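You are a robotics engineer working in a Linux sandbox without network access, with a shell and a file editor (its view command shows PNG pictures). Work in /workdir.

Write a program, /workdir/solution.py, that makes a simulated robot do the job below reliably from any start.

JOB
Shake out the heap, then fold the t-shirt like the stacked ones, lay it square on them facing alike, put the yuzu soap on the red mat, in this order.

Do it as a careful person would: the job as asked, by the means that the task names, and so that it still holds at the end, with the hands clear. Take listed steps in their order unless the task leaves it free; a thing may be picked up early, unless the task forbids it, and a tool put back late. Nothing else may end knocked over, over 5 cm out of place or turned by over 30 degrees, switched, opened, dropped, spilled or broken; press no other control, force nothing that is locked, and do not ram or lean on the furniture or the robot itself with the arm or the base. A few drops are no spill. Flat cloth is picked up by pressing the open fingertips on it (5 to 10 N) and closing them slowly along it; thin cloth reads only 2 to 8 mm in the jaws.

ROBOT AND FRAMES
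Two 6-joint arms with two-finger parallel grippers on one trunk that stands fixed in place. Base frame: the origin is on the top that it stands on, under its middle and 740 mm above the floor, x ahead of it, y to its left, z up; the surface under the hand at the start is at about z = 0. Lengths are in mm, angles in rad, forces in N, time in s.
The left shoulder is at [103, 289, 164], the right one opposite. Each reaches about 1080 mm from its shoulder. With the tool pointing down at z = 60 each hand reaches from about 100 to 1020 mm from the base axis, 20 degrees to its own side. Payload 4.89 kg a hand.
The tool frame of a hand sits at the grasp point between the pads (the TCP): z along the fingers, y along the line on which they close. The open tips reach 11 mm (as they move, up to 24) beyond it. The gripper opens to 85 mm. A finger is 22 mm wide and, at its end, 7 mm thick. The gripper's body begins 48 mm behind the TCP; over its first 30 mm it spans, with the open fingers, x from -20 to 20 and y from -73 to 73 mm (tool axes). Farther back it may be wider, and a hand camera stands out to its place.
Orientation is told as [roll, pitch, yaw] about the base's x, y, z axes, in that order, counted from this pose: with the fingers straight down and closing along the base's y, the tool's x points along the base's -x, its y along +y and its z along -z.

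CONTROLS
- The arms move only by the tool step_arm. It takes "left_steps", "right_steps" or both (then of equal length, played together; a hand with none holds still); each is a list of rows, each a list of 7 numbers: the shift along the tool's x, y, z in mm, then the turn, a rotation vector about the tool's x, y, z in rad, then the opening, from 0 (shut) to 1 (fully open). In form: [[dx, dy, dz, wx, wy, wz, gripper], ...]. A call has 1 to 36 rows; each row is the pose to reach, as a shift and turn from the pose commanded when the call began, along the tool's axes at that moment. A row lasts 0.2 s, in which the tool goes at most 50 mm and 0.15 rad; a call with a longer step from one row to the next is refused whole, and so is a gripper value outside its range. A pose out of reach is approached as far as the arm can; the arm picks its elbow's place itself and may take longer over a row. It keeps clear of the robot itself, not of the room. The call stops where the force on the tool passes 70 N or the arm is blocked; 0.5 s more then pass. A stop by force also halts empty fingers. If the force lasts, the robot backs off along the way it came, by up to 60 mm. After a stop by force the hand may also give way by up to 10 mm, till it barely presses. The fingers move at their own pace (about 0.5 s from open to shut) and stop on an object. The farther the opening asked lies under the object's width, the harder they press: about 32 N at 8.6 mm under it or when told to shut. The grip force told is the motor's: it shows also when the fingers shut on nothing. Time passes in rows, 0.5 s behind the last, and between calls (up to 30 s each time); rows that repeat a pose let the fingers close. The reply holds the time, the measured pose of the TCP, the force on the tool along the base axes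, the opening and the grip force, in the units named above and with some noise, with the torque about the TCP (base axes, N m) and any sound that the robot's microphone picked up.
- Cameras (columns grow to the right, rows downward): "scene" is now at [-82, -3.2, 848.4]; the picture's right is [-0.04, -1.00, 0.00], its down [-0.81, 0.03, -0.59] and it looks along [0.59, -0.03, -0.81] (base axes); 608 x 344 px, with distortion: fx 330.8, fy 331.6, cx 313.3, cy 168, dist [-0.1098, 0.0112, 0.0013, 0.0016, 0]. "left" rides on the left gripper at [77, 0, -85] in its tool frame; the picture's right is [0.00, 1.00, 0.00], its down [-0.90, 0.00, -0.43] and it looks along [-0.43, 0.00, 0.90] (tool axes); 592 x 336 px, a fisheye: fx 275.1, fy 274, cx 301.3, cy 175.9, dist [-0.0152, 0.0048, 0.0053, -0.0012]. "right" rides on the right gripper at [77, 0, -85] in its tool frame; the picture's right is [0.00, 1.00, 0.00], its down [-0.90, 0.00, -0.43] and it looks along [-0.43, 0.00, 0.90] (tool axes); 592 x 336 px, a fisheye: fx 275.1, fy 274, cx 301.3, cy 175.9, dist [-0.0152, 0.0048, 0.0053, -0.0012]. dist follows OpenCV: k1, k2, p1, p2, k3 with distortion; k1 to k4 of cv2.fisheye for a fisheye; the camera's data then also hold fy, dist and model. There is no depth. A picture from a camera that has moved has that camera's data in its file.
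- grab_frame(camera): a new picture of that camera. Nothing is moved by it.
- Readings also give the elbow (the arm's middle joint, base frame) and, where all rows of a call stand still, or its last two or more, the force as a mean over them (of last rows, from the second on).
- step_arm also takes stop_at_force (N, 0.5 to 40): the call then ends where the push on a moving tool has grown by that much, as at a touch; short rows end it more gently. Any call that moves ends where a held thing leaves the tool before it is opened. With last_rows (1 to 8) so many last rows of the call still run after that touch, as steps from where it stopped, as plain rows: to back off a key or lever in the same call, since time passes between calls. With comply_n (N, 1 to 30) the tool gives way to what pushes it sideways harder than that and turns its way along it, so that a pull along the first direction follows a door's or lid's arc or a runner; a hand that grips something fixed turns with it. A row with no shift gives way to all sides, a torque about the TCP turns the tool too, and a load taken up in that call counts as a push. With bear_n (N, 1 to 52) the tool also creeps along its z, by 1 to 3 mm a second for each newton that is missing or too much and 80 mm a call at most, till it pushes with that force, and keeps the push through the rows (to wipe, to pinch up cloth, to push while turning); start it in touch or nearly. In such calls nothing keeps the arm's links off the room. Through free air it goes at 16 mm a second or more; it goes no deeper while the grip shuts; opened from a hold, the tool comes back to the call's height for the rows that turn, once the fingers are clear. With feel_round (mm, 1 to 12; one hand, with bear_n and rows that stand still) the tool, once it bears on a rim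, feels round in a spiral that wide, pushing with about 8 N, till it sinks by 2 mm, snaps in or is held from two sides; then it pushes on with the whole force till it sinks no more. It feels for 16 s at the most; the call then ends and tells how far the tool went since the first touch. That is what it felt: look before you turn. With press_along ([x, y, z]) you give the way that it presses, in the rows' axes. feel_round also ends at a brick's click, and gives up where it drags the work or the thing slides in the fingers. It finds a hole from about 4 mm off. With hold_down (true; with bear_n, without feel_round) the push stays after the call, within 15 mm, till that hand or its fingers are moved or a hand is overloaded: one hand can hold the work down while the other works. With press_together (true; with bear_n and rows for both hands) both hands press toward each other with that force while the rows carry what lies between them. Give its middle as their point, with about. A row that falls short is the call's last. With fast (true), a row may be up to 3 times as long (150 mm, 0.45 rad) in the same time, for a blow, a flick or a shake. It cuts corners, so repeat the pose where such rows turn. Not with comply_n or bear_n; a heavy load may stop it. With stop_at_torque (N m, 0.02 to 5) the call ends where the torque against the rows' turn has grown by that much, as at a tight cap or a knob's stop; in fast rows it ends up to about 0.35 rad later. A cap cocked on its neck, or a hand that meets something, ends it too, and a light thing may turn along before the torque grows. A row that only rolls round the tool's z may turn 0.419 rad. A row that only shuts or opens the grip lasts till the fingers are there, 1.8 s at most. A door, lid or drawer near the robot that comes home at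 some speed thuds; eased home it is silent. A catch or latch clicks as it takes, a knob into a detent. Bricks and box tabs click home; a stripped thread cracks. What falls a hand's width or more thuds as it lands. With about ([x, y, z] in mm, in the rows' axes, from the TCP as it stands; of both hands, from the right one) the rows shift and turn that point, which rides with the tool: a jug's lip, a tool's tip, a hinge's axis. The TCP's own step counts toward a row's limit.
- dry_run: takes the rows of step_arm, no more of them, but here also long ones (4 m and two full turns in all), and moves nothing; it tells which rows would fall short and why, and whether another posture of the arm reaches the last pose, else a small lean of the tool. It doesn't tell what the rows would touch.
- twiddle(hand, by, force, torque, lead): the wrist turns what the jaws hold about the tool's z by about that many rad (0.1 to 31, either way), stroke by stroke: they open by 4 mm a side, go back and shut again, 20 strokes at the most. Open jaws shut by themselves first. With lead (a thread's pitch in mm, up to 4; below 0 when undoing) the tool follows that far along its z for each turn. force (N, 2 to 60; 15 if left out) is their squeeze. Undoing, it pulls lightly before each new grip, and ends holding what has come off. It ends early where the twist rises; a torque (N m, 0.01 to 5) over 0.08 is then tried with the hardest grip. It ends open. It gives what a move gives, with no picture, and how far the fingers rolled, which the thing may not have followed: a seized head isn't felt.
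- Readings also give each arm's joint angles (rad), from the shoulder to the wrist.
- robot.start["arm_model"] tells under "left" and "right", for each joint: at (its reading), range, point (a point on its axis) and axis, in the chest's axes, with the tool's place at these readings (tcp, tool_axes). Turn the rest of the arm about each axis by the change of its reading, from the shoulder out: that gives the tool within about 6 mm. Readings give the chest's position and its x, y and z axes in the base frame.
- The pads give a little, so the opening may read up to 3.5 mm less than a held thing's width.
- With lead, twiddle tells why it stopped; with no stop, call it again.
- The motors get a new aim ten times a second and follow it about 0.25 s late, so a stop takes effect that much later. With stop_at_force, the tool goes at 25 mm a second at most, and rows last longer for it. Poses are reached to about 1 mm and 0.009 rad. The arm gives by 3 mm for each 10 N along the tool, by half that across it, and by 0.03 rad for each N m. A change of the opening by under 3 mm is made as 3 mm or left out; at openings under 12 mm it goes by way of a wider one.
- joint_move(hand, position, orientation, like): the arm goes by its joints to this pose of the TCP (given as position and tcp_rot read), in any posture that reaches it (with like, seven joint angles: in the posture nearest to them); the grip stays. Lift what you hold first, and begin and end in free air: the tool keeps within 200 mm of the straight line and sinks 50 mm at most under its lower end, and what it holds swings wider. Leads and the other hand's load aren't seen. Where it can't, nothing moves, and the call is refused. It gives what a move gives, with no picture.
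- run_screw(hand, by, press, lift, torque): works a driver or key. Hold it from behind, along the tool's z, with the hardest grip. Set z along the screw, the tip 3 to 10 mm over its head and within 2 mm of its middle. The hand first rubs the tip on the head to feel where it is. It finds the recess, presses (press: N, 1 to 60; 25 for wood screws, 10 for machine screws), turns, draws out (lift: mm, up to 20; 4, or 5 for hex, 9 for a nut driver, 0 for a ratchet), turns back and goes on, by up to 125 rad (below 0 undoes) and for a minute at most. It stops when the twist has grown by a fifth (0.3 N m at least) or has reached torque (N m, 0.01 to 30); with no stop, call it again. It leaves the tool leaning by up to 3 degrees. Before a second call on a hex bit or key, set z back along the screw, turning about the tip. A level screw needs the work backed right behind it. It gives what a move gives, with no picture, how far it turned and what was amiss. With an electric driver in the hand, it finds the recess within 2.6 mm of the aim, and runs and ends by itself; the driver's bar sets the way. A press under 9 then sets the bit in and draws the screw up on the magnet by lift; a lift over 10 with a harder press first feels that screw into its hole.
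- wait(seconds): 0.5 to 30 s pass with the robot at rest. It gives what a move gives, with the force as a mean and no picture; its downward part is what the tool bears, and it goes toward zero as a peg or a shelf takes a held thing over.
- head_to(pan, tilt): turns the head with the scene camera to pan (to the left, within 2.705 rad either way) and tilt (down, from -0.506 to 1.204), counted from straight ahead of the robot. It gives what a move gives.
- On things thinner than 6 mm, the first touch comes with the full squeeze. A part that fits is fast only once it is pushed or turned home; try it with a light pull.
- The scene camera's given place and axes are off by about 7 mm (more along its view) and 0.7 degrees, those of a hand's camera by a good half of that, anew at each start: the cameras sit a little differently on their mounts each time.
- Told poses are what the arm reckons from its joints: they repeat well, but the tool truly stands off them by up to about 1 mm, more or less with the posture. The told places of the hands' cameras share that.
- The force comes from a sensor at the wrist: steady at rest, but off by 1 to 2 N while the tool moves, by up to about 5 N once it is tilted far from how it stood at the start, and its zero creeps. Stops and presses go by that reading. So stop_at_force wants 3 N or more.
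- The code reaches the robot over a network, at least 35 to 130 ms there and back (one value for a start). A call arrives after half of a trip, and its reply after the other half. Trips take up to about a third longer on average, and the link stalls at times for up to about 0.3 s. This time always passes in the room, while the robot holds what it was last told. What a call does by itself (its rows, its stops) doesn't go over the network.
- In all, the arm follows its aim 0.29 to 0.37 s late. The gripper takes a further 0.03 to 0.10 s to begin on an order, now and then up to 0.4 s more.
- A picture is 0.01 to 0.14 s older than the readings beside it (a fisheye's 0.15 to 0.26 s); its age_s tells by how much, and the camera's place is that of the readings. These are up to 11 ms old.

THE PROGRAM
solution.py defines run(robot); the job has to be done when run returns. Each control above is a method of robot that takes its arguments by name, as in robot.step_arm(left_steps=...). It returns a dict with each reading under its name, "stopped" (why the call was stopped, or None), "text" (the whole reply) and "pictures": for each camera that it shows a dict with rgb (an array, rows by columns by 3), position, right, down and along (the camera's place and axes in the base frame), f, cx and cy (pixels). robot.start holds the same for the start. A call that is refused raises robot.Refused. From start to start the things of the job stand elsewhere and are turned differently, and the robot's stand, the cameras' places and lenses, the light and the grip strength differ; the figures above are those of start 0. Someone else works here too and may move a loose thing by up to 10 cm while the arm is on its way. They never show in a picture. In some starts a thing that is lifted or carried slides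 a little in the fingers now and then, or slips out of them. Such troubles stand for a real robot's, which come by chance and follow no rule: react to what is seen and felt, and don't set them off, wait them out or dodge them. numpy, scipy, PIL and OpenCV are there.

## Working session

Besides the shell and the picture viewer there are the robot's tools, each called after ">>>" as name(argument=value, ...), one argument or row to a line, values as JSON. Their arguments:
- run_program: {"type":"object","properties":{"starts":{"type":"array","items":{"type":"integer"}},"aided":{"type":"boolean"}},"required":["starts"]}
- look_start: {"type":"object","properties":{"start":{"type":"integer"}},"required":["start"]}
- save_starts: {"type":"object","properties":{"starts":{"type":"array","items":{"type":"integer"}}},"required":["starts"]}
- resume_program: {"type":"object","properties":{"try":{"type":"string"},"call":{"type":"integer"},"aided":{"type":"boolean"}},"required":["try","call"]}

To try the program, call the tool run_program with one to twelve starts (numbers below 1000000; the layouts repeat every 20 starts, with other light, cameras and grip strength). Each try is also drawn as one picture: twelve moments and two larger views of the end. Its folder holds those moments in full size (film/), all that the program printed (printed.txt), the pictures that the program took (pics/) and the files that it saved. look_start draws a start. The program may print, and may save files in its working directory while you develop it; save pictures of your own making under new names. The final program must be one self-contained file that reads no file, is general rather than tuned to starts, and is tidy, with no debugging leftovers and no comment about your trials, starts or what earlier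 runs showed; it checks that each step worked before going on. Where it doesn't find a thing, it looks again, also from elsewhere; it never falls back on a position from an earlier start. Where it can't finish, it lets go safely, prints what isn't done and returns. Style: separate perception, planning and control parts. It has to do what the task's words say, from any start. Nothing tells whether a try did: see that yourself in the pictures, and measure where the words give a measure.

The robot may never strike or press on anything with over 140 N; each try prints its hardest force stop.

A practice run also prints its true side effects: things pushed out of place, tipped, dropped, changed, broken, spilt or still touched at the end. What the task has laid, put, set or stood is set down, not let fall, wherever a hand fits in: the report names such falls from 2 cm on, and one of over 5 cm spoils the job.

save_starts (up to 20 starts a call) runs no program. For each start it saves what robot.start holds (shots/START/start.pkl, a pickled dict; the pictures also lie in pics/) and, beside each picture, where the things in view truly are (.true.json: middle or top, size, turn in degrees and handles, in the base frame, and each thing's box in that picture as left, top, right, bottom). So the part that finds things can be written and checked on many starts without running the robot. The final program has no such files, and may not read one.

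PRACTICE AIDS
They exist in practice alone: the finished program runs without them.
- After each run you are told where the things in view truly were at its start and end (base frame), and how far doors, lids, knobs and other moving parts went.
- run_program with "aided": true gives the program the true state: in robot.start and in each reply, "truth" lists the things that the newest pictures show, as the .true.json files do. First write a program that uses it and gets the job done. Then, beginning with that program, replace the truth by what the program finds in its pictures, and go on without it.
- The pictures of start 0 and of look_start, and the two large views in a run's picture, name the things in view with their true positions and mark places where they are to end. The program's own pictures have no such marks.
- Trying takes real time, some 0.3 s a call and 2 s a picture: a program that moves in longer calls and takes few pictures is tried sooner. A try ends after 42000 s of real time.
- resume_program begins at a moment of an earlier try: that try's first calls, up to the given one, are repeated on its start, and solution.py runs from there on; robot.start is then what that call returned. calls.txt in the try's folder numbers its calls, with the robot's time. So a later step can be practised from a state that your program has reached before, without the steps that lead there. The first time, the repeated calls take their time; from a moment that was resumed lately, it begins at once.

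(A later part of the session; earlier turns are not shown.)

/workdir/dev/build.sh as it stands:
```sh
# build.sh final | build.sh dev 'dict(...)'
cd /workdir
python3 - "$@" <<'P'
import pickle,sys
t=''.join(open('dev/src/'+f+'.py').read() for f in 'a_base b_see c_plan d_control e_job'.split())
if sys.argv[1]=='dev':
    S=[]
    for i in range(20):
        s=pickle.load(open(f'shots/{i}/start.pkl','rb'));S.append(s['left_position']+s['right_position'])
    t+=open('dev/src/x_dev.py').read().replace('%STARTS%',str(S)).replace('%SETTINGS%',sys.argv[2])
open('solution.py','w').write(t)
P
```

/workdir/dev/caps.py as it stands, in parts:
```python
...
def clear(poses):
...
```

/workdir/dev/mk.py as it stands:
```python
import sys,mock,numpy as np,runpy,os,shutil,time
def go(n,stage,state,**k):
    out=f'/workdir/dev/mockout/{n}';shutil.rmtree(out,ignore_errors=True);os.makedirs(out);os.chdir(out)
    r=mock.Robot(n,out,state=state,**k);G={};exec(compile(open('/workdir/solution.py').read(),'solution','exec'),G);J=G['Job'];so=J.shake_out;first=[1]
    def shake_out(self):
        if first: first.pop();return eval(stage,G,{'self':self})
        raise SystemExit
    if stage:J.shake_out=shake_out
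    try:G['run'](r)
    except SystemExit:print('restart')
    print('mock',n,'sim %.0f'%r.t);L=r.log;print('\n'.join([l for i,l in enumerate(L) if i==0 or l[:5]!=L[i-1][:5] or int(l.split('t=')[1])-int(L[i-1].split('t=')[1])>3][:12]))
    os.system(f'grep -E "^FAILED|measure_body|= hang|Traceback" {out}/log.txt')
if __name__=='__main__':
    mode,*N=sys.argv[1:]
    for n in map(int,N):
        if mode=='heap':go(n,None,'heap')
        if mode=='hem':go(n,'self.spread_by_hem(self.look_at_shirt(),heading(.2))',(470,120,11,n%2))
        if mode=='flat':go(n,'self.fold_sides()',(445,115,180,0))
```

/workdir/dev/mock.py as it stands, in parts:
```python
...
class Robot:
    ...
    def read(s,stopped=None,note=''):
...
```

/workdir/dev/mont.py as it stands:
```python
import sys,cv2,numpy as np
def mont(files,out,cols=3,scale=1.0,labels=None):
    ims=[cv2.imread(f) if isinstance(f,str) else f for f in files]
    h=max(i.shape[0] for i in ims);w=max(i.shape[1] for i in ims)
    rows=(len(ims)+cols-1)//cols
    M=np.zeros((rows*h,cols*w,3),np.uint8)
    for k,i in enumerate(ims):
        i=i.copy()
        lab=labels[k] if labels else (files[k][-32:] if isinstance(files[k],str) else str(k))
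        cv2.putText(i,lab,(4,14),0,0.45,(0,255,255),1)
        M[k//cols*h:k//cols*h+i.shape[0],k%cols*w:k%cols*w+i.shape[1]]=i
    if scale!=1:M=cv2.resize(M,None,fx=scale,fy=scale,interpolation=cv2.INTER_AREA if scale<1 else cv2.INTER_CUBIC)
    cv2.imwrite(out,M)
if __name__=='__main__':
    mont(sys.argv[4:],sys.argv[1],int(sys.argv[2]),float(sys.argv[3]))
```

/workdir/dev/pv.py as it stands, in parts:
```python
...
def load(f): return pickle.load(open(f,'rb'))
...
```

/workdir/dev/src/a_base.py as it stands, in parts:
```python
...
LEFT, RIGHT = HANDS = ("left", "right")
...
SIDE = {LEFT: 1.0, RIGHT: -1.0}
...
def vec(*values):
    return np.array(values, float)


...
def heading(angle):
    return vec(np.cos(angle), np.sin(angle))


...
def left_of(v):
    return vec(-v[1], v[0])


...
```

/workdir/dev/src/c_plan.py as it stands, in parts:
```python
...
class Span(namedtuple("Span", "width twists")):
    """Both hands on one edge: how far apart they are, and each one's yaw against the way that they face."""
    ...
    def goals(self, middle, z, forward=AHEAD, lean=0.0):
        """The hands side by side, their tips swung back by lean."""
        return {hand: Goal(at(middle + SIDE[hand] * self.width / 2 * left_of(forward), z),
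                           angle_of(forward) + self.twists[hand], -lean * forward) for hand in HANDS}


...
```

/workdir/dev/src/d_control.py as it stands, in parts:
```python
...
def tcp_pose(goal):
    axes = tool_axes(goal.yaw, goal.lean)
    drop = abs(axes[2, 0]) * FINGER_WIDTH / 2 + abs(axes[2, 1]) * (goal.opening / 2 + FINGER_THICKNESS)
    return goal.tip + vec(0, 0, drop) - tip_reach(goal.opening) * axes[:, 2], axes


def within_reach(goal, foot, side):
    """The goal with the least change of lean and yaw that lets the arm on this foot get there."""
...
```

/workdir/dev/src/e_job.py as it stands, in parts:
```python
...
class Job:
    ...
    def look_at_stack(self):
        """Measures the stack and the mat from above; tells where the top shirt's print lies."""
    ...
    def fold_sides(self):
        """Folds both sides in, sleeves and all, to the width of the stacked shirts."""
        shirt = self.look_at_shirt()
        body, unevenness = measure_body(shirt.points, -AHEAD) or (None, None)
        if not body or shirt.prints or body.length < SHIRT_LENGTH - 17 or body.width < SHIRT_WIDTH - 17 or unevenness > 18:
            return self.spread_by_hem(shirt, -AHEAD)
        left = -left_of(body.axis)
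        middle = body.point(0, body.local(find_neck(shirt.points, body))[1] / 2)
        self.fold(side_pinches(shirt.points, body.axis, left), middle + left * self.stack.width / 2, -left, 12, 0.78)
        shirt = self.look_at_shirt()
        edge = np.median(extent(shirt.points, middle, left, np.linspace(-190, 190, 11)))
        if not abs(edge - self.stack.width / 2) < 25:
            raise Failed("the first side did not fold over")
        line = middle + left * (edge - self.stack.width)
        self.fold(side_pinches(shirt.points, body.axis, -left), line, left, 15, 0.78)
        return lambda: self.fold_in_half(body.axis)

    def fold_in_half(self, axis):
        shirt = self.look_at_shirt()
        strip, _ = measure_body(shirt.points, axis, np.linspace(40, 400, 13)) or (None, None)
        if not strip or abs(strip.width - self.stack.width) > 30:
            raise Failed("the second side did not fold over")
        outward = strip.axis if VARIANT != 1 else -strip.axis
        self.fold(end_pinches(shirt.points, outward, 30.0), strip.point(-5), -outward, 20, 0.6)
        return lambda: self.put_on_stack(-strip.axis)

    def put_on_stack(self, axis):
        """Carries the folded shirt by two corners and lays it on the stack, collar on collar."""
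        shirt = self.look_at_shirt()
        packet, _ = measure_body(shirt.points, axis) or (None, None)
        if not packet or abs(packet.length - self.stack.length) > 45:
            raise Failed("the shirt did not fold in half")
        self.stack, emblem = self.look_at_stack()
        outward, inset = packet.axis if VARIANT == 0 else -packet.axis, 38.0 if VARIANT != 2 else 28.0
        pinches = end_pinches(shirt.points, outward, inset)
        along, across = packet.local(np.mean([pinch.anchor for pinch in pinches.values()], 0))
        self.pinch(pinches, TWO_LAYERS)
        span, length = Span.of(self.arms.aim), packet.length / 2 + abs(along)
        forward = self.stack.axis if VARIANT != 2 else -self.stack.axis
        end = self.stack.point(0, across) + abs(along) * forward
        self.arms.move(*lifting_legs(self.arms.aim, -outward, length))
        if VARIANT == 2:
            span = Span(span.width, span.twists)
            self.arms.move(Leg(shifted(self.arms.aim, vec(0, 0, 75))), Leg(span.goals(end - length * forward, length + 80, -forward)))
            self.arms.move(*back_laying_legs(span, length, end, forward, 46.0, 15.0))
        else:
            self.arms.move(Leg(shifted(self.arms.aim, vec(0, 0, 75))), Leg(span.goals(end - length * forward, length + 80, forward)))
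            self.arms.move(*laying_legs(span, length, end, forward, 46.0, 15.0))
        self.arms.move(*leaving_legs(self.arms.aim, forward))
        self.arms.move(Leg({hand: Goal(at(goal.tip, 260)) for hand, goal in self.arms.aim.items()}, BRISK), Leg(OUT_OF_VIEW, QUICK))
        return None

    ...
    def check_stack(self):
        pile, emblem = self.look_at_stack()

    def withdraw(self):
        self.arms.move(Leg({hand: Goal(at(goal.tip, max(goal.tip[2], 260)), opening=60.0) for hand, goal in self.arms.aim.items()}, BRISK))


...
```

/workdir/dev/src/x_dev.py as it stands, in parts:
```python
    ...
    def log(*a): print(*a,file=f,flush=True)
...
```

View /workdir/dev/a.png

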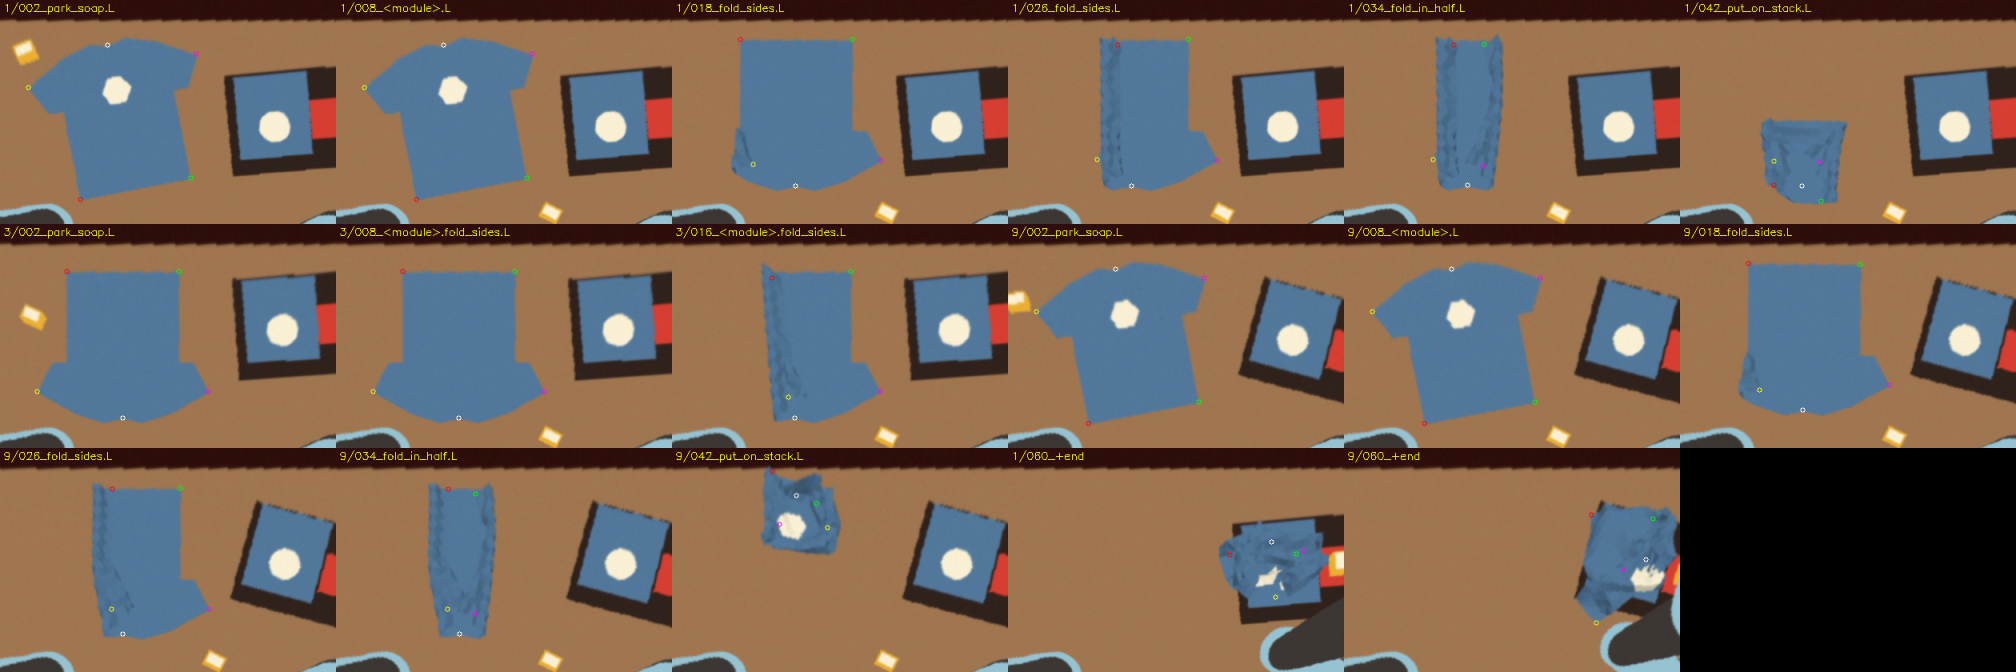

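```bash
cd /workdir/dev; python3 - <<'E'
p='src/e_job.py';s=open(p).read()
s=s.replace("abs(edge - self.stack.width / 2) < 25","abs(edge - self.stack.width / 2) < 45")
s=s.replace("abs(strip.width - self.stack.width) > 30","abs(strip.width - self.stack.width) > 50")
s=s.replace("abs(packet.length - self.stack.length) > 45","abs(packet.length - self.stack.length) > 70")
s=s.replace('''        pile, emblem = self.look_at_stack()
''','''        try:
            pile, emblem = self.look_at_stack()
        except Failed:
            pass
''')
open(p,'w').write(s)
E
sh build.sh dev 'dict(VARIANT=idx%3,TIME_LIMIT=270,LEAVING_RISE=(14,4)[idx%2],LAYING_LEAN=(.45,.7)[idx%2])'; timeout 550 python3 mk.py flat 3 4 5
```

```text
= measure_body (([445.36 113.85] [-1.   -0.01] 465.12 350.01) 2.50)
= measure_body (([445.58  89.62] [-0.99  0.11] 467.19 234.10) 133.34)
= measure_body (([598.63  82.35] [ 1.   -0.09] 260.87 286.32) 40.53)
= measure_body (([445.08 114.42] [-1.  0.] 465.01 350.00) 5.00)
= measure_body (([445.3   83.02] [-1.    0.08] 464.46 253.29) 108.16)
= measure_body (([326.32  95.48] [ 1.   -0.06] 220.58 280.55) 22.61)
FAILED check_stack.look_at_stack no squarely folded shirt shows on top of the stack
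= measure_body (([445.23 114.23] [-1. -0.] 465.04 350.01) 2.50)
= measure_body (([445.43  89.69] [-0.99  0.11] 467.30 236.60) 135.83)
= measure_body (([590.52  76.08] [ 0.99 -0.17] 229.18 284.42) 103.98)
FAILED check_stack.look_at_stack no squarely folded shirt shows on top of the stack
mock 3 sim 119
CLEARANCE 3 {'left': [521.0, 131.0, 162.0], 'right': [508.0, 45.0, 155.0]} t=70
CLEARANCE -7 {'left': [510.0, -241.0, 118.0], 'right': [527.0, -480.0, 118.0]} t=92
mock 4 sim 121
CLEARANCE 1 {'left': [529.0, -216.0, 166.0], 'right': [443.0, -435.0, 166.0]} t=90
mock 5 sim 122
CLEARANCE 2 {'left': [220.0, 166.0, 45.0], 'right': [222.0, 80.0, 45.0]} t=63
CLEARANCE 1 {'left': [494.0, 136.0, 164.0], 'right': [481.0, 52.0, 156.0]} t=70
CLEARANCE -32 {'left': [339.0, -223.0, 81.0], 'right': [406.0, -464.0, 82.0]} t=93
```

```bash
cd /workdir/dev; cat caps.py; cat > t8.py <<'E'
import pickle,json,caps,numpy as np,itertools
exec(''.join(open(f'src/{f}.py').read() for f in 'a_base b_see c_plan d_control'.split()))
feet={LEFT:vec(60,420,164),RIGHT:vec(60,-420,164)}
for lean in(.45,.7):
 for var in(0,2):
  for tw in itertools.product((-1,1),(-1,1)):
    out=[]
    for i in range(20):
        T={t['name']:t for c in('scene','left','right') for t in json.load(open(f'/workdir/shots/{i}/pics/000_{c}.true.json'))['things']}
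        m=T['red mat'];mu=heading(np.radians(m['yaw']));ax=left_of(mu);S=vec(*m['top'][:2])-178*mu
        sp=Span(183.,{LEFT:tw[0]*np.pi/2,RIGHT:tw[1]*np.pi/2});s=1 if var==0 else -1;w=99
        for a,z,l in((-135,265,.3),(-30,170,.4),(85,57,lean),(130,65,lean)):
            g=sp.goals(S+s*a*ax,z,ax,s*l)
            w=min(w,caps.clear({h:tcp_pose(within_reach(g[h]._replace(opening=0.),feet[h],SIDE[h])) for h in HANDS}))
        out.append(round(w))
    print(lean,var,tw,out)
E
python3 t8.py
```

```text
import numpy as np
from kin import *
BASE={'left':np.array([60,420,164.]),'right':np.array([60,-420,164.])}
def aik(h,P,R):
    """analytic link points (elbow up, standard posture) -> capsules or None"""
    B=BASE[h];w=P-242*R[:,2];d=w-B;r=np.hypot(*d[:2]);s=1 if h=='left' else -1
    if r<135:return None
    a=np.arctan2(d[1],d[0])+s*np.arcsin(127/r);f=np.array([np.cos(a),np.sin(a),0]);l=s*np.array([np.sin(a),-np.cos(a),0])
    k=np.cross(R[:,2],l)*-s
    k=np.cross(l,R[:,2]);k/=np.linalg.norm(k)+1e-9
    if (k@f if abs(R[2,2])>.3 else k[2])<0:k=-k
    w2=w-100*k;w1=w2-127*l;e=w1-B;D=np.linalg.norm(e)
    if D>812 or D<125:return None
    x=(425**2-392**2+D*D)/(2*D);u=e/D;n=np.array([0,0,1.])*(u@f)-f*u[2]
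    el=B+u*x+n*np.sqrt(425**2-x*x)
    cam=P+77*R[:,0]-85*R[:,2]
    return dict(D=D,caps=[(B-[0,0,164],B+[0,0,20],66),(B,B+150*l,62),(B+138*l,el+138*l,50),(el+150*l,el,60),(el,w1,42),(w1-15*l,w2,42),(w2-15*k,w,42),(w-15*R[:,2],P-90*R[:,2],42),(P-70*R[:,2]+45*R[:,1],P-70*R[:,2]-45*R[:,1],25),(cam,cam-15*R[:,2],25),(P-60*R[:,2],P,15)])
def segd(a,b,c,d):
    t=np.linspace(0,1,9)[:,None];p=a+t*(b-a);v=d-c;s=np.clip((p-c)@v/(v@v),0,1)[:,None]
    return np.linalg.norm(p-c-s*v,axis=1).min()
MAST=(np.array([0,0,0.]),np.array([-40,0,850.]),25)
def clear(poses):
    A={h:aik(h,*poses[h]) for h in poses}
    if any(a is None for a in A.values()):return -200
    m=min(min(800-a['D'],a['D']-135) for a in A.values())
    for a in A.values():
        for c in a['caps'][2:]: m=min(m,segd(c[0],c[1],*MAST[:2])-c[2]-MAST[2])
        for c in a['caps'][6:]:
            for d in a['caps'][:3]: m=min(m,segd(c[0],c[1],d[0],d[1])-c[2]-d[2])
    if len(A)==2:
        for c in A['left']['caps']:
            for d in A['right']['caps']:
                m=min(m,segd(d[0],d[1],c[0],c[1])-c[2]-d[2] if np.linalg.norm(d[1]-d[0])<np.linalg.norm(c[1]-c[0]) else segd(c[0],c[1],d[0],d[1])-c[2]-d[2])
    return m
0.45 0 (-1, -1) [21, 8, 3, 3, 3, 32, 5, 5, 30, 11, 3, 8, 25, 4, 9, -1, 36, 39, 5, 35]
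0.45 0 (-1, 1) [21, 8, 3, 3, 3, 32, 5, 5, 30, 11, 3, 8, 25, 4, 9, -1, 36, 59, 5, 35]
0.45 0 (1, -1) [-21, -21, -21, -21, -21, -21, -20, -21, -21, -21, -21, -21, -21, -21, -16, -21, -21, -21, -21, -21]
0.45 0 (1, 1) [21, 8, 3, 3, 3, 32, 5, 5, 30, 11, 3, 8, 25, 4, 9, -1, 36, 39, 5, 35]
0.45 2 (-1, -1) [-31, 4, 24, 24, 22, 13, 22, -61, -60, 21, 22, 39, 22, 39, -8, 23, -43, 6, 14, -51]
0.45 2 (-1, 1) [-31, 4, 24, 24, 22, 13, 22, -61, -60, 21, 22, 49, 22, 50, -8, 23, -43, 6, 14, -51]
0.45 2 (1, -1) [-31, -21, -21, -21, -21, -21, -21, -61, -60, -21, -21, -21, -21, -21, -19, -21, -42, -21, -21, -51]
0.45 2 (1, 1) [-31, 4, 24, 24, 22, 13, 22, -61, -60, 21, 22, 39, 22, 39, -8, 23, -42, 6, 14, -51]
0.7 0 (-1, -1) [0, 0, 3, 3, 3, -4, 5, -4, 26, 11, 3, -1, -5, -8, 9, -1, 7, 27, -6, 18]
0.7 0 (-1, 1) [0, 0, 3, 3, 3, -4, 5, -4, 26, 11, 3, -1, -5, -8, 9, -1, 7, 27, -6, 18]
0.7 0 (1, -1) [-21, -21, -21, -21, -21, -21, -20, -21, -21, -21, -21, -21, -21, -21, -16, -21, -21, -21, -21, -21]
0.7 0 (1, 1) [0, 0, 3, 3, 3, -4, 5, -4, 26, 11, 3, -1, -5, -8, 9, -1, 7, 27, -6, 18]
0.7 2 (-1, -1) [-85, -54, 24, -17, 22, -46, 22, -87, -85, 21, 22, 25, -16, 39, -44, 23, -87, -53, -44, -85]
0.7 2 (-1, 1) [-85, -54, 24, -17, 22, -46, 22, -87, -85, 21, 22, 25, -16, 53, -44, 23, -87, -53, -44, -85]
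0.7 2 (1, -1) [-85, -54, -21, -21, -21, -46, -21, -86, -85, -21, -21, -21, -21, -21, -44, -21, -87, -52, -44, -85]
0.7 2 (1, 1) [-85, -54, 24, -17, 22, -46, 22, -86, -84, 21, 22, 25, -16, 39, -44, 23, -87, -52, -44, -85]
```

```bash
cd /workdir/dev; sh build.sh dev 'dict(VARIANT=2-idx%3,TIME_LIMIT=270,LEAVING_RISE=(14,4)[idx%2],LAYING_LEAN=(.45,.7)[idx%2])'; python3 -m py_compile ../solution.py
```

```text
(no output)
```

>>> run_program(
  starts=[8,9,10,11,12,13,14,15,16,17,18,19],
  aided=true,
)

```text
start 8: the program ran to its end; ended at 282 s after 147 calls; force stops 0; side effects: none; picture: runs/007_start8/film.png
truly, at the start (base frame, mm): blue t-shirt middle [399.0, 155.0, 37.0], its own corners (two of the hem, then the upper outer ends) [[397.0, 82.0, 3.0], [377.0, 166.0, 20.0], [499.0, 174.0, 1.0], [324.0, 98.0, 1.0]], the middle of its top edge [444.0, 249.0, 3.0], 17% lying open; yuzu soap middle [619.0, 490.0, 12.0], turned -106.0 degrees; red mat top [544.0, -523.0, 6.0], turned -65.0 degrees; folded blue t-shirt middle [460.0, -364.0, 36.0], turned -63.0 degrees; folded blue t-shirt middle [473.0, -365.0, 15.0], turned -66.0 degrees
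truly, at the end (base frame, mm): blue t-shirt middle [628.0, 208.0, 14.0], its own corners (two of the hem, then the upper outer ends) [[663.0, 34.0, 22.0], [672.0, 33.0, 23.0], [556.0, 246.0, 7.0], [643.0, 351.0, 36.0]], the middle of its top edge [552.0, 342.0, 2.0], 37% lying open; yuzu soap middle [161.0, -166.0, 12.0], turned -117.0 degrees; red mat top [544.0, -523.0, 6.0], turned -65.0 degrees; folded blue t-shirt middle [460.0, -364.0, 36.0], turned -63.0 degrees; folded blue t-shirt middle [473.0, -365.0, 15.0], turned -66.0 degrees
Not done: shake out, fold and stack the t-shirt; check; put the soap on the mat. Reason: the shirt did not come right.

start 9: the program ran to its end; ended at 291 s after 202 calls; force stops 0; side effects: none; picture: runs/007_start9/film.png
truly, at the start (base frame, mm): blue t-shirt middle [439.0, 120.0, 37.0], its own corners (two of the hem, then the upper outer ends) [[432.0, 47.0, 3.0], [418.0, 133.0, 20.0], [540.0, 131.0, 1.0], [360.0, 69.0, 1.0]], the middle of its top edge [491.0, 211.0, 3.0], 17% lying open; yuzu soap middle [579.0, 464.0, 12.0], turned -81.0 degrees; red mat top [427.0, -553.0, 6.0], turned -105.0 degrees
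truly, at the end (base frame, mm): blue t-shirt middle [465.0, -375.0, 58.0], its own corners (two of the hem, then the upper outer ends) [[595.0, -319.0, 64.0], [593.0, -465.0, 47.0], [464.0, -389.0, 51.0], [522.0, -370.0, 52.0]], the middle of its top edge [566.0, -419.0, 64.0], 31% lying open; yuzu soap middle [417.0, -555.0, 19.0], turned 161.0 degrees; red mat top [427.0, -553.0, 6.0], turned -105.0 degrees; black guest tray middle [458.0, -434.0, 10.0], turned -105.0 degrees; folded blue t-shirt middle [466.0, -377.0, 36.0], turned -103.0 degrees; folded blue t-shirt middle [473.0, -393.0, 15.0], turned -106.0 degrees

start 10: the program ran to its end; ended at 278 s after 192 calls; force stops 0; side effects: none; picture: runs/007_start10/film.png
truly, at the start (base frame, mm): blue t-shirt middle [468.0, 129.0, 37.0], its own corners (two of the hem, then the upper outer ends) [[476.0, 202.0, 3.0], [490.0, 116.0, 20.0], [367.0, 118.0, 1.0], [548.0, 180.0, 1.0]], the middle of its top edge [417.0, 39.0, 3.0], 16% lying open; yuzu soap middle [609.0, 393.0, 12.0], turned -85.0 degrees; red mat top [492.0, -516.0, 6.0], turned -97.0 degrees; folded blue t-shirt middle [507.0, -336.0, 36.0], turned -96.0 degrees; folded blue t-shirt middle [516.0, -348.0, 15.0], turned -98.0 degrees; black guest tray middle [507.0, -394.0, 10.0], turned -97.0 degrees
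truly, at the end (base frame, mm): blue t-shirt middle [441.0, -406.0, 42.0], its own corners (two of the hem, then the upper outer ends) [[550.0, -264.0, 59.0], [587.0, -362.0, 55.0], [465.0, -338.0, 61.0], [275.0, -434.0, 7.0]], the middle of its top edge [507.0, -471.0, 10.0], 38% lying open; yuzu soap middle [496.0, -511.0, 20.0], turned 171.0 degrees; red mat top [492.0, -516.0, 6.0], turned -97.0 degrees; black guest tray middle [507.0, -394.0, 10.0], turned -97.0 degrees; folded blue t-shirt middle [507.0, -336.0, 36.0], turned -96.0 degrees; folded blue t-shirt middle [516.0, -348.0, 15.0], turned -98.0 degrees

start 11: the program ran to its end; ended at 283 s after 172 calls; force stops 0; side effects: none; picture: runs/007_start11/film.png
truly, at the start (base frame, mm): blue t-shirt middle [384.0, 138.0, 35.0], its own corners (two of the hem, then the upper outer ends) [[326.0, 109.0, 1.0], [373.0, 160.0, 1.0], [490.0, 136.0, 2.0], [411.0, 101.0, 1.0]], the middle of its top edge [401.0, 118.0, 77.0], 17% lying open; yuzu soap middle [511.0, 541.0, 12.0], turned -98.0 degrees; red mat top [477.0, -473.0, 6.0], turned -89.0 degrees; folded blue t-shirt middle [467.0, -293.0, 36.0], turned -88.0 degrees; folded blue t-shirt middle [477.0, -303.0, 15.0], turned -91.0 degrees; black guest tray middle [475.0, -350.0, 10.0], turned -89.0 degrees
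truly, at the end (base frame, mm): blue t-shirt middle [563.0, 128.0, 6.0], its own corners (two of the hem, then the upper outer ends) [[499.0, -71.0, 10.0], [335.0, 119.0, 2.0], [557.0, 345.0, 21.0], [470.0, 0.0, 7.0]], the middle of its top edge [561.0, 269.0, 2.0], 57% lying open; yuzu soap middle [160.0, -167.0, 12.0], turned -117.0 degrees; red mat top [477.0, -473.0, 6.0], turned -89.0 degrees; folded blue t-shirt middle [467.0, -293.0, 36.0], turned -88.0 degrees; folded blue t-shirt middle [477.0, -303.0, 15.0], turned -91.0 degrees
Not done: shake out, fold and stack the t-shirt; check; put the soap on the mat. Reason: the shirt did not come right.

start 12: the program ran to its end; ended at 278 s after 168 calls; force stops 0; side effects: none; picture: runs/007_start12/film.png
truly, at the start (base frame, mm): blue t-shirt middle [431.0, 156.0, 37.0], its own corners (two of the hem, then the upper outer ends) [[429.0, 82.0, 3.0], [409.0, 167.0, 20.0], [531.0, 174.0, 1.0], [356.0, 98.0, 1.0]], the middle of its top edge [475.0, 250.0, 3.0], 17% lying open; yuzu soap middle [519.0, 498.0, 12.0], turned -82.0 degrees; red mat top [551.0, -467.0, 6.0], turned -74.0 degrees; folded blue t-shirt middle [493.0, -296.0, 36.0], turned -72.0 degrees; folded blue t-shirt middle [507.0, -294.0, 15.0], turned -75.0 degrees; black guest tray middle [516.0, -349.0, 10.0], turned -74.0 degrees
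truly, at the end (base frame, mm): blue t-shirt middle [544.0, 116.0, 14.0], its own corners (two of the hem, then the upper outer ends) [[675.0, 183.0, 10.0], [670.0, 67.0, 15.0], [521.0, 116.0, 5.0], [514.0, 142.0, 5.0]], the middle of its top edge [661.0, 117.0, 14.0], 31% lying open; yuzu soap middle [161.0, -169.0, 12.0], turned -117.0 degrees; folded blue t-shirt middle [493.0, -296.0, 36.0], turned -72.0 degrees
Not done: shake out, fold and stack the t-shirt; check; put the soap on the mat. Reason: the shirt did not come right.

start 13: the program ran to its end; ended at 287 s after 147 calls; force stops 0; side effects: none; picture: runs/007_start13/film.png
truly, at the start (base frame, mm): blue t-shirt middle [414.0, 176.0, 37.0], its own corners (two of the hem, then the upper outer ends) [[415.0, 250.0, 3.0], [437.0, 166.0, 20.0], [315.0, 156.0, 1.0], [488.0, 235.0, 1.0]], the middle of its top edge [372.0, 81.0, 3.0], 16% lying open; yuzu soap middle [529.0, 387.0, 12.0], turned -66.0 degrees; red mat top [456.0, -441.0, 6.0], turned -93.0 degrees; folded blue t-shirt middle [459.0, -261.0, 36.0], turned -92.0 degrees; folded blue t-shirt middle [469.0, -274.0, 15.0], turned -95.0 degrees; black guest tray middle [463.0, -319.0, 10.0], turned -93.0 degrees
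truly, at the end (base frame, mm): blue t-shirt middle [553.0, 156.0, 5.0], its own corners (two of the hem, then the upper outer ends) [[657.0, -130.0, 5.0], [458.0, 112.0, 12.0], [655.0, 428.0, 6.0], [365.0, 12.0, 8.0]], the middle of its top edge [425.0, 282.0, 2.0], 66% lying open; yuzu soap middle [162.0, -170.0, 12.0], turned -117.0 degrees; red mat top [456.0, -441.0, 6.0], turned -93.0 degrees; folded blue t-shirt middle [459.0, -261.0, 36.0], turned -92.0 degrees; folded blue t-shirt middle [469.0, -274.0, 15.0], turned -95.0 degrees; black guest tray middle [463.0, -319.0, 10.0], turned -93.0 degrees
Not done: shake out, fold and stack the t-shirt; check; put the soap on the mat. Reason: the shirt did not come right.

start 14: the program ran to its end; ended at 276 s after 174 calls; force stops 1, the hardest at 70 N; side effects: none; picture: runs/007_start14/film.png
truly, at the start (base frame, mm): blue t-shirt middle [446.0, 82.0, 35.0], its own corners (two of the hem, then the upper outer ends) [[508.0, 100.0, 1.0], [452.0, 59.0, 1.0], [343.0, 106.0, 2.0], [426.0, 124.0, 1.0]], the middle of its top edge [433.0, 105.0, 77.0], 17% lying open; yuzu soap middle [564.0, 404.0, 12.0], turned -82.0 degrees; red mat top [314.0, -619.0, 6.0], turned -115.0 degrees
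truly, at the end (base frame, mm): blue t-shirt middle [471.0, 146.0, 28.0], its own corners (two of the hem, then the upper outer ends) [[387.0, 200.0, 12.0], [457.0, 163.0, 85.0], [488.0, 86.0, 10.0], [566.0, 145.0, 1.0]], the middle of its top edge [412.0, 97.0, 2.0], 17% lying open; yuzu soap middle [163.0, -166.0, 12.0], turned -117.0 degrees
Not done: shake out, fold and stack the t-shirt; check; put the soap on the mat. Reason: the shirt did not come right.

start 15: the program ran to its end; ended at 280 s after 176 calls; force stops 0; side effects: none; picture: runs/007_start15/film.png
truly, at the start (base frame, mm): blue t-shirt middle [436.0, 109.0, 35.0], its own corners (two of the hem, then the upper outer ends) [[375.0, 86.0, 1.0], [427.0, 132.0, 1.0], [541.0, 95.0, 2.0], [459.0, 69.0, 1.0]], the middle of its top edge [451.0, 87.0, 77.0], 17% lying open; yuzu soap middle [564.0, 309.0, 12.0], turned -111.0 degrees; red mat top [495.0, -503.0, 6.0], turned -96.0 degrees; folded blue t-shirt middle [506.0, -323.0, 36.0], turned -94.0 degrees; folded blue t-shirt middle [514.0, -334.0, 15.0], turned -97.0 degrees; black guest tray middle [507.0, -381.0, 10.0], turned -96.0 degrees
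truly, at the end (base frame, mm): blue t-shirt middle [421.0, 121.0, 5.0], its own corners (two of the hem, then the upper outer ends) [[673.0, 287.0, 10.0], [670.0, -57.0, 10.0], [300.0, -83.0, 1.0], [296.0, 370.0, 12.0]], the middle of its top edge [197.0, 120.0, 2.0], 93% lying open; yuzu soap middle [165.0, -158.0, 12.0], turned -118.0 degrees; folded blue t-shirt middle [506.0, -323.0, 36.0], turned -94.0 degrees; folded blue t-shirt middle [514.0, -334.0, 15.0], turned -97.0 degrees
Not done: shake out, fold and stack the t-shirt; check; put the soap on the mat. Reason: the shirt did not come right.

start 16: the program ran to its end; ended at 311 s after 172 calls; force stops 0; side effects: none; picture: runs/007_start16/film.png
truly, at the start (base frame, mm): blue t-shirt middle [451.0, 122.0, 37.0], its own corners (two of the hem, then the upper outer ends) [[457.0, 195.0, 3.0], [472.0, 110.0, 20.0], [350.0, 109.0, 1.0], [529.0, 175.0, 1.0]], the middle of its top edge [401.0, 31.0, 3.0], 16% lying open; yuzu soap middle [613.0, 391.0, 12.0], turned -84.0 degrees; red mat top [520.0, -523.0, 6.0], turned -70.0 degrees; folded blue t-shirt middle [452.0, -355.0, 36.0], turned -69.0 degrees
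truly, at the end (base frame, mm): blue t-shirt middle [558.0, 127.0, 6.0], its own corners (two of the hem, then the upper outer ends) [[332.0, -51.0, 2.0], [336.0, 288.0, 10.0], [649.0, 391.0, 11.0], [653.0, -115.0, 14.0]], the middle of its top edge [569.0, 128.0, 6.0], 70% lying open; yuzu soap middle [159.0, -176.0, 12.0], turned -117.0 degrees; red mat top [520.0, -523.0, 6.0], turned -70.0 degrees; folded blue t-shirt middle [452.0, -355.0, 36.0], turned -69.0 degrees; folded blue t-shirt middle [465.0, -356.0, 15.0], turned -72.0 degrees; black guest tray middle [478.0, -407.0, 10.0], turned -70.0 degrees
Not done: shake out, fold and stack the t-shirt; check; put the soap on the mat. Reason: the shirt did not come right.

start 17: the program ran to its end; ended at 291 s after 193 calls; force stops 0; side effects: none; picture: runs/007_start17/film.png
truly, at the start (base frame, mm): blue t-shirt middle [428.0, 148.0, 37.0], its own corners (two of the hem, then the upper outer ends) [[426.0, 74.0, 3.0], [406.0, 159.0, 20.0], [528.0, 166.0, 1.0], [353.0, 91.0, 1.0]], the middle of its top edge [473.0, 242.0, 3.0], 17% lying open; yuzu soap middle [688.0, 464.0, 12.0], turned -124.0 degrees; red mat top [525.0, -473.0, 6.0], turned -71.0 degrees; folded blue t-shirt middle [461.0, -305.0, 36.0], turned -70.0 degrees; folded blue t-shirt middle [474.0, -302.0, 15.0], turned -73.0 degrees
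truly, at the end (base frame, mm): blue t-shirt middle [428.0, -364.0, 58.0], its own corners (two of the hem, then the upper outer ends) [[530.0, -221.0, 53.0], [567.0, -332.0, 58.0], [433.0, -315.0, 57.0], [402.0, -361.0, 77.0]], the middle of its top edge [497.0, -424.0, 65.0], 29% lying open; yuzu soap middle [520.0, -487.0, 19.0], turned -161.0 degrees; red mat top [525.0, -473.0, 6.0], turned -71.0 degrees; black guest tray middle [486.0, -357.0, 10.0], turned -71.0 degrees; folded blue t-shirt middle [461.0, -305.0, 36.0], turned -70.0 degrees; folded blue t-shirt middle [475.0, -302.0, 15.0], turned -73.0 degrees

start 18: the program ran to its end; ended at 282 s after 181 calls; force stops 0; side effects: none; picture: runs/007_start18/film.png
truly, at the start (base frame, mm): blue t-shirt middle [431.0, 128.0, 37.0], its own corners (two of the hem, then the upper outer ends) [[426.0, 55.0, 3.0], [410.0, 141.0, 20.0], [532.0, 142.0, 1.0], [353.0, 75.0, 1.0]], the middle of its top edge [481.0, 220.0, 3.0], 17% lying open; yuzu soap middle [651.0, 272.0, 12.0], turned -111.0 degrees; red mat top [466.0, -503.0, 6.0], turned -84.0 degrees; folded blue t-shirt middle [441.0, -324.0, 36.0], turned -83.0 degrees; folded blue t-shirt middle [455.0, -325.0, 15.0], turned -86.0 degrees; black guest tray middle [453.0, -381.0, 10.0], turned -84.0 degrees
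truly, at the end (base frame, mm): blue t-shirt middle [446.0, -327.0, 60.0], its own corners (two of the hem, then the upper outer ends) [[547.0, -222.0, 54.0], [526.0, -344.0, 71.0], [460.0, -338.0, 57.0], [488.0, -309.0, 62.0]], the middle of its top edge [564.0, -309.0, 61.0], 30% lying open; yuzu soap middle [161.0, -170.0, 12.0], turned -117.0 degrees; red mat top [466.0, -503.0, 6.0], turned -84.0 degrees; folded blue t-shirt middle [441.0, -324.0, 36.0], turned -83.0 degrees; folded blue t-shirt middle [455.0, -325.0, 15.0], turned -86.0 degrees; black guest tray middle [453.0, -381.0, 10.0], turned -84.0 degrees
Not done: shake out, fold and stack the t-shirt; check; put the soap on the mat. Reason: the shirt did not come right.

start 19: the program ran to its end; ended at 275 s after 184 calls; force stops 0; side effects: none; picture: runs/007_start19/film.png
truly, at the start (base frame, mm): blue t-shirt middle [410.0, 113.0, 35.0], its own corners (two of the hem, then the upper outer ends) [[351.0, 88.0, 1.0], [400.0, 135.0, 1.0], [516.0, 103.0, 2.0], [435.0, 74.0, 1.0]], the middle of its top edge [426.0, 92.0, 77.0], 17% lying open; yuzu soap middle [620.0, 321.0, 12.0], turned -113.0 degrees; red mat top [536.0, -522.0, 6.0], turned -67.0 degrees; folded blue t-shirt middle [458.0, -359.0, 36.0], turned -66.0 degrees; folded blue t-shirt middle [471.0, -360.0, 15.0], turned -68.0 degrees; black guest tray middle [487.0, -409.0, 10.0], turned -67.0 degrees
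truly, at the end (base frame, mm): blue t-shirt middle [553.0, 135.0, 7.0], its own corners (two of the hem, then the upper outer ends) [[304.0, 286.0, 2.0], [341.0, -63.0, 11.0], [714.0, -94.0, 12.0], [595.0, 385.0, 30.0]], the middle of its top edge [590.0, 130.0, 6.0], 75% lying open; yuzu soap middle [163.0, -165.0, 12.0], turned -117.0 degrees; red mat top [536.0, -522.0, 6.0], turned -67.0 degrees
Not done: shake out, fold and stack the t-shirt; check; put the soap on the mat. Reason: the shirt did not come right.
```

```bash
cd /workdir/dev; cat > story.py <<'E'
import sys,glob,re
for d in sorted(glob.glob(f'/workdir/runs/{sys.argv[1]}_start*'),key=lambda f:(len(f),f)):
    out=[];t=0;last=None
    for l in open(d+'/log.txt'):
        m=re.match(r'  t=([\d.]+) real=(\d+) (\S*)',l)
        if m:
            t=float(m[1]);real=m[2];st=[s for s in m[3].split('.') if s.startswith(('spread','fold_','put_','park','shake'))];st=st[-1] if st else last
            if st!=last: out.append(f'[{t:.0f} {st.replace("spread_","")}]');last=st
            if 'short by' in l: out.append('SHORT'+re.search(r'short by ([\d]+)',l)[1])
            if 'sound' in l: out.append('SOUND')
        if l.startswith('FAILED'): out.append('FAIL:'+' '.join(l.split()[2:])[:48].upper())
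        if l.startswith('= hang '): out.append('hang'+l[8:11])
        if l.startswith('= hanging_print True'): out.append('PRINT')
        if l.startswith('= measure_body'): out.append('body'+'/'.join(re.findall(r'(\d+)\.\d+\)? ?',l.split(']')[-1])) if 'None' not in l else 'bodyNone')
        if l.startswith('Traceback'): out.append('CRASH')
    print(d.split('start')[1],'real',real,' '.join(out),'\n')
E
python3 story.py 007
```

```text
8 real 5399 [4 park_soap] [31 shake_out] [34 across] hang511 [88 by_sleeves] [91 across] hang429 [131 by_sleeves] [133 shake_out] [134 across] hang425 [186 by_sleeves] [188 shake_out] [189 across] hang425 [240 by_sleeves] [243 across] hang502 FAIL:SHIRT DID NOT COME RIGHT 

9 real 5007 [4 park_soap] [33 shake_out] [36 across] hang507 [88 by_sleeves] [90 across] hang533 [127 by_sleeves] hang472 [157 by_hem] hang335 [180 fold_sides] body474/340/2 [211 fold_in_half] body476/207/37 [241 put_on_stack] body237/222/5 [271 put_soap_on_mat] 

10 real 4806 [6 park_soap] [32 shake_out] [34 across] hang441 [85 by_sleeves] [86 across] hang571 [124 by_sleeves] hang508 [154 by_hem] hang329 [178 fold_sides] body478/340/10 [208 fold_in_half] body479/217/10 [225 put_on_stack] body247/227/10 FAIL:NO SQUARELY FOLDED SHIRT SHOWS ON TOP OF THE STA [258 put_soap_on_mat] 

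11 real 5047 [5 park_soap] [32 shake_out] [34 across] hang534 [87 by_sleeves] hang515 [113 by_hem] hang341 [138 fold_sides] body468/330/5 SHORT7 FAIL:A HAND DID NOT GET WHERE IT WAS SENT [167 put_down] [171 shake_out] [175 across] hang529 [229 by_sleeves] [231 shake_out] [232 across] hang403 FAIL:SHIRT DID NOT COME RIGHT 

12 real 4928 [6 park_soap] [33 shake_out] [35 across] hang420 [89 by_sleeves] [92 across] hang452 [132 by_sleeves] [134 across] hang557 [175 by_sleeves] hang507 [205 by_hem] hang332 [229 fold_sides] body472/340/2 [261 fold_in_half] body475/222/5 FAIL:SHIRT DID NOT COME RIGHT 

13 real 5265 [4 park_soap] [30 shake_out] [32 across] hang524 [87 by_sleeves] [89 shake_out] [92 across] hang528 [146 by_sleeves] [149 across] hang522 [190 by_sleeves] [191 across] hang508 [230 by_sleeves] [231 shake_out] [233 across] hang564 FAIL:SHIRT DID NOT COME RIGHT 

14 real 4829 [4 park_soap] FAIL:STOPPED IN ROW 14 (LEFT HAND): THE FORCE ON THE  [41 shake_out] [43 across] hang473 [95 by_sleeves] hang468 [123 by_hem] hang368 [149 fold_sides] body421/384/50 [151 by_hem] hang405 FAIL:THE SHIRT DOES NOT COME FLAT BY ITS HEM [164 put_down] [173 shake_out] [175 across] hang549 [225 by_sleeves] hang492 [254 by_hem] FAIL:STOPPED IN ROW 1 (LEFT HAND): THE HELD THING LEF [265 put_down] FAIL:SHIRT DID NOT COME RIGHT 

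15 real 4654 [4 park_soap] [31 shake_out] [34 across] hang546 [86 by_sleeves] hang491 [116 by_hem] hang332 [141 fold_sides] body480/347/7 SHORT3 FAIL:A HAND DID NOT GET WHERE IT WAS SENT [173 put_down] [177 shake_out] [179 across] hang495 [230 by_sleeves] hang507 [257 by_hem] hang336 FAIL:SHIRT DID NOT COME RIGHT 

16 real 5635 [4 park_soap] [31 shake_out] [32 across] hang511 [82 by_sleeves] hang478 [115 by_hem] hang440 FAIL:THE SHIRT DOES NOT COME FLAT BY ITS HEM [129 put_down] [140 shake_out] [142 across] hang475 [190 by_sleeves] [192 across] hang381 [229 by_sleeves] [232 across] hang408 [271 by_sleeves] [273 across] hang531 FAIL:SHIRT DID NOT COME RIGHT 

17 real 4568 [6 park_soap] [34 shake_out] [37 across] hang533 [90 by_sleeves] [93 across] hang523 [134 by_sleeves] hang496 [161 by_hem] hang338 [186 fold_sides] body485/342/5 [218 fold_in_half] body487/222/4 [236 put_on_stack] body243/237/15 FAIL:NO SQUARELY FOLDED SHIRT SHOWS ON TOP OF THE STA [270 put_soap_on_mat] 

18 real 4852 [6 park_soap] [34 shake_out] [37 across] hang460 [90 by_sleeves] [92 across] hang487 [134 by_sleeves] hang534 [164 by_hem] hang346 [188 fold_sides] body476/340/2 [221 fold_in_half] body477/220/10 [252 put_on_stack] body232/235/14 SHORT7 FAIL:A HAND DID NOT GET WHERE IT WAS SENT [276 put_down] FAIL:SHIRT DID NOT COME RIGHT 

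19 real 4648 [5 park_soap] FAIL:STOPPED IN ROW 30 (LEFT HAND): THE HELD THING LE [48 shake_out] [51 across] hang517 [100 by_sleeves] hang518 [128 by_hem] hang335 [150 fold_sides] body483/345/2 [181 fold_in_half] body487/227/9 SHORT3 FAIL:A HAND DID NOT GET WHERE IT WAS SENT [196 put_down] [200 shake_out] [201 across] hang479 [250 by_sleeves] hang496 FAIL:SHIRT DID NOT COME RIGHT 
```

```bash
cd /workdir/dev; for i in 11 15 19 18; do echo == $i; grep -B4 "FAILED.*did not get" ../runs/007_start$i/log.txt | grep -v PIC | cut -c1-420; done; echo; grep -B3 -A8 "FAILED park" ../runs/007_start1[49]/log.txt -h | grep -v PIC| cut -c1-300; python3 pv.py a.png 7 0.8 plan:150:-250:800:550:2.3 '007_start*/*by_sleeves.look_at_shirt_scene'
```

```text
== 11
  t=164.8 real=2448 fold_sides.fold l:[648.  94.  49.] F[ 0.  0. -1.] w29.9 r:[288. 168.  48.] F[ 1.  1. -0.] w29.7  right hand out of reach, approached as far as the arm can: row 3 (row 3: the arm would meet the other arm; short by 7.0 mm and 0.0 rad)
FAILED fold_sides.fold a hand did not get where it was sent
== 15
  t=170.6 real=2540 fold_sides.fold l:[669.  93.  49.] F[-0. -2. -3.] w29.6 r:[287. 155.  49.] F[-1.  2. -2.] w30.0  right hand out of reach, approached as far as the arm can: row 3 (row 3: the arm would meet the other arm; short by 3.0 mm and 0.0 rad)
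FAILED fold_sides.fold a hand did not get where it was sent
== 19
  t=193.8 real=2701 fold_in_half.fold l:[238. 215.  44.] F[ 1. -0.  0.] w30.4 r:[194.  28.  50.] F[1. 1. 1.] w30.0  right hand out of reach, approached as far as the arm can: row 2 (row 2: the arm would meet the robot's body; short by 3.0 mm and 0.0 rad)
FAILED fold_in_half.fold a hand did not get where it was sent
== 18
  t=274.7 real=4833 put_on_stack l:[ 304. -242.   91.] F[1. 0. 1.] w29.9 r:[ 334. -443.   90.] F[ 0. -0.  0.] w29.5  left hand out of reach, approached as far as the arm can: row 4 (row 4: the arm would meet the other arm; short by 7.0 mm and 0.0 rad)
FAILED put_on_stack a hand did not get where it was sent

  t=13.3 real=23 park_soap.move_soap.take_soap l:[564. 402.  19.] F[-0.  0.  1.] w75.7 r:[ 400. -130.  423.] F[ 0. -0. -0.] w30.4 
  t=14.4 real=26 park_soap.move_soap.take_soap l:[564. 402.  28.] F[ 0.  0. -0.] w38.1 r:[ 400. -130.  423.] F[-0. -0. -0.] w30.4 
  t=17.7 real=36 park_soap.move_soap l:[362. 273.  44.] F[0. 0. 1.] w38.4 r:[ 400. -130.  423.] F[ 0. -0.  0.] w30.4 stopped in row 14 (left hand): the force on the tool passed its limit at 70 N (the readings are from after the
FAILED park_soap.move_soap stopped in row 14 (left hand): the force on the tool passed its limit at 70 N (the readings are from after the stop); the commanded pose is now the measured one
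  t=19.2 real=39 park_soap.move_soap l:[362. 274. 118.] F[-0. -0. -0.] w65.6 r:[ 400. -130.  423.] F[ 0. -0. -0.] w30.4 
  t=20.8 real=42 park_soap.move_soap.search_soap l:[363. 274. 274.] F[-0.  0. -0.] w75.7 r:[ 400. -130.  423.] F[ 0. -0.  0.] w30.4 
= find_soap ([363.35 273.25] [ 0.89 -0.45] 62.39 43.60)
  t=22.7 real=46 park_soap.move_soap.take_soap l:[362. 274. 124.] F[-0.  0.  1.] w75.7 r:[ 400. -130.  423.] F[ 0. -0.  0.] w30.4 
= find_soap ([365.55 272.9 ] [ 0.89 -0.45] 61.04 41.59)
  t=24.0 real=50 park_soap.move_soap.take_soap l:[366. 272.  69.] F[0. 0. 2.] w75.7 r:[ 399. -130.  423.] F[ 0. -0.  0.] w30.4 
--
  t=16.3 real=35 park_soap.move_soap.take_soap l:[576. 350.  20.] F[ 1. -0.  0.] w75.2 r:[ 400. -130.  423.] F[ 0. -0. -0.] w30.0 
  t=18.0 real=38 park_soap.move_soap.take_soap l:[575. 350.  28.] F[-0. -0. -1.] w38.0 r:[ 400. -130.  423.] F[0. 0. 0.] w30.0 
  t=25.0 real=104 park_soap.move_soap l:[ 182. -143.   47.] F[ 0. -0.  1.] w32.4 r:[ 400. -130.  423.] F[ 0. -0. -0.] w30.0 stopped in row 30 (left hand): the held thing left the tool; the commanded pose is now the measured one
FAILED park_soap.move_soap stopped in row 30 (left hand): the held thing left the tool; the commanded pose is now the measured one
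  t=26.4 real=107 park_soap.move_soap l:[ 182. -142.  117.] F[ 1. -0. -0.] w65.2 r:[ 400. -130.  423.] F[ 0.  0. -0.] w30.0 
  t=29.5 real=113 park_soap.move_soap.search_soap l:[ 182. -142.  274.] F[ 0. -0. -0.] w74.4 r:[ 400. -130.  423.] F[0. 0. 0.] w30.0 
= find_soap ([ 187.8  -134.27] [0.28 0.96] 61.20 45.96)
  t=32.4 real=118 park_soap.move_soap.take_soap l:[ 188. -134.  124.] F[-0.  0. -0.] w74.4 r:[ 400. -130.  423.] F[ 0. -0.  0.] w30.0 
= find_soap ([ 185.18 -140.75] [0.28 0.96] 62.10 41.40)
  t=33.7 real=122 park_soap.move_soap.take_soap l:[ 185. -141.   69.] F[0. 0. 0.] w74.4 r:[ 400. -130.  423.] F[ 0. -0.  0.] w30.0 
```

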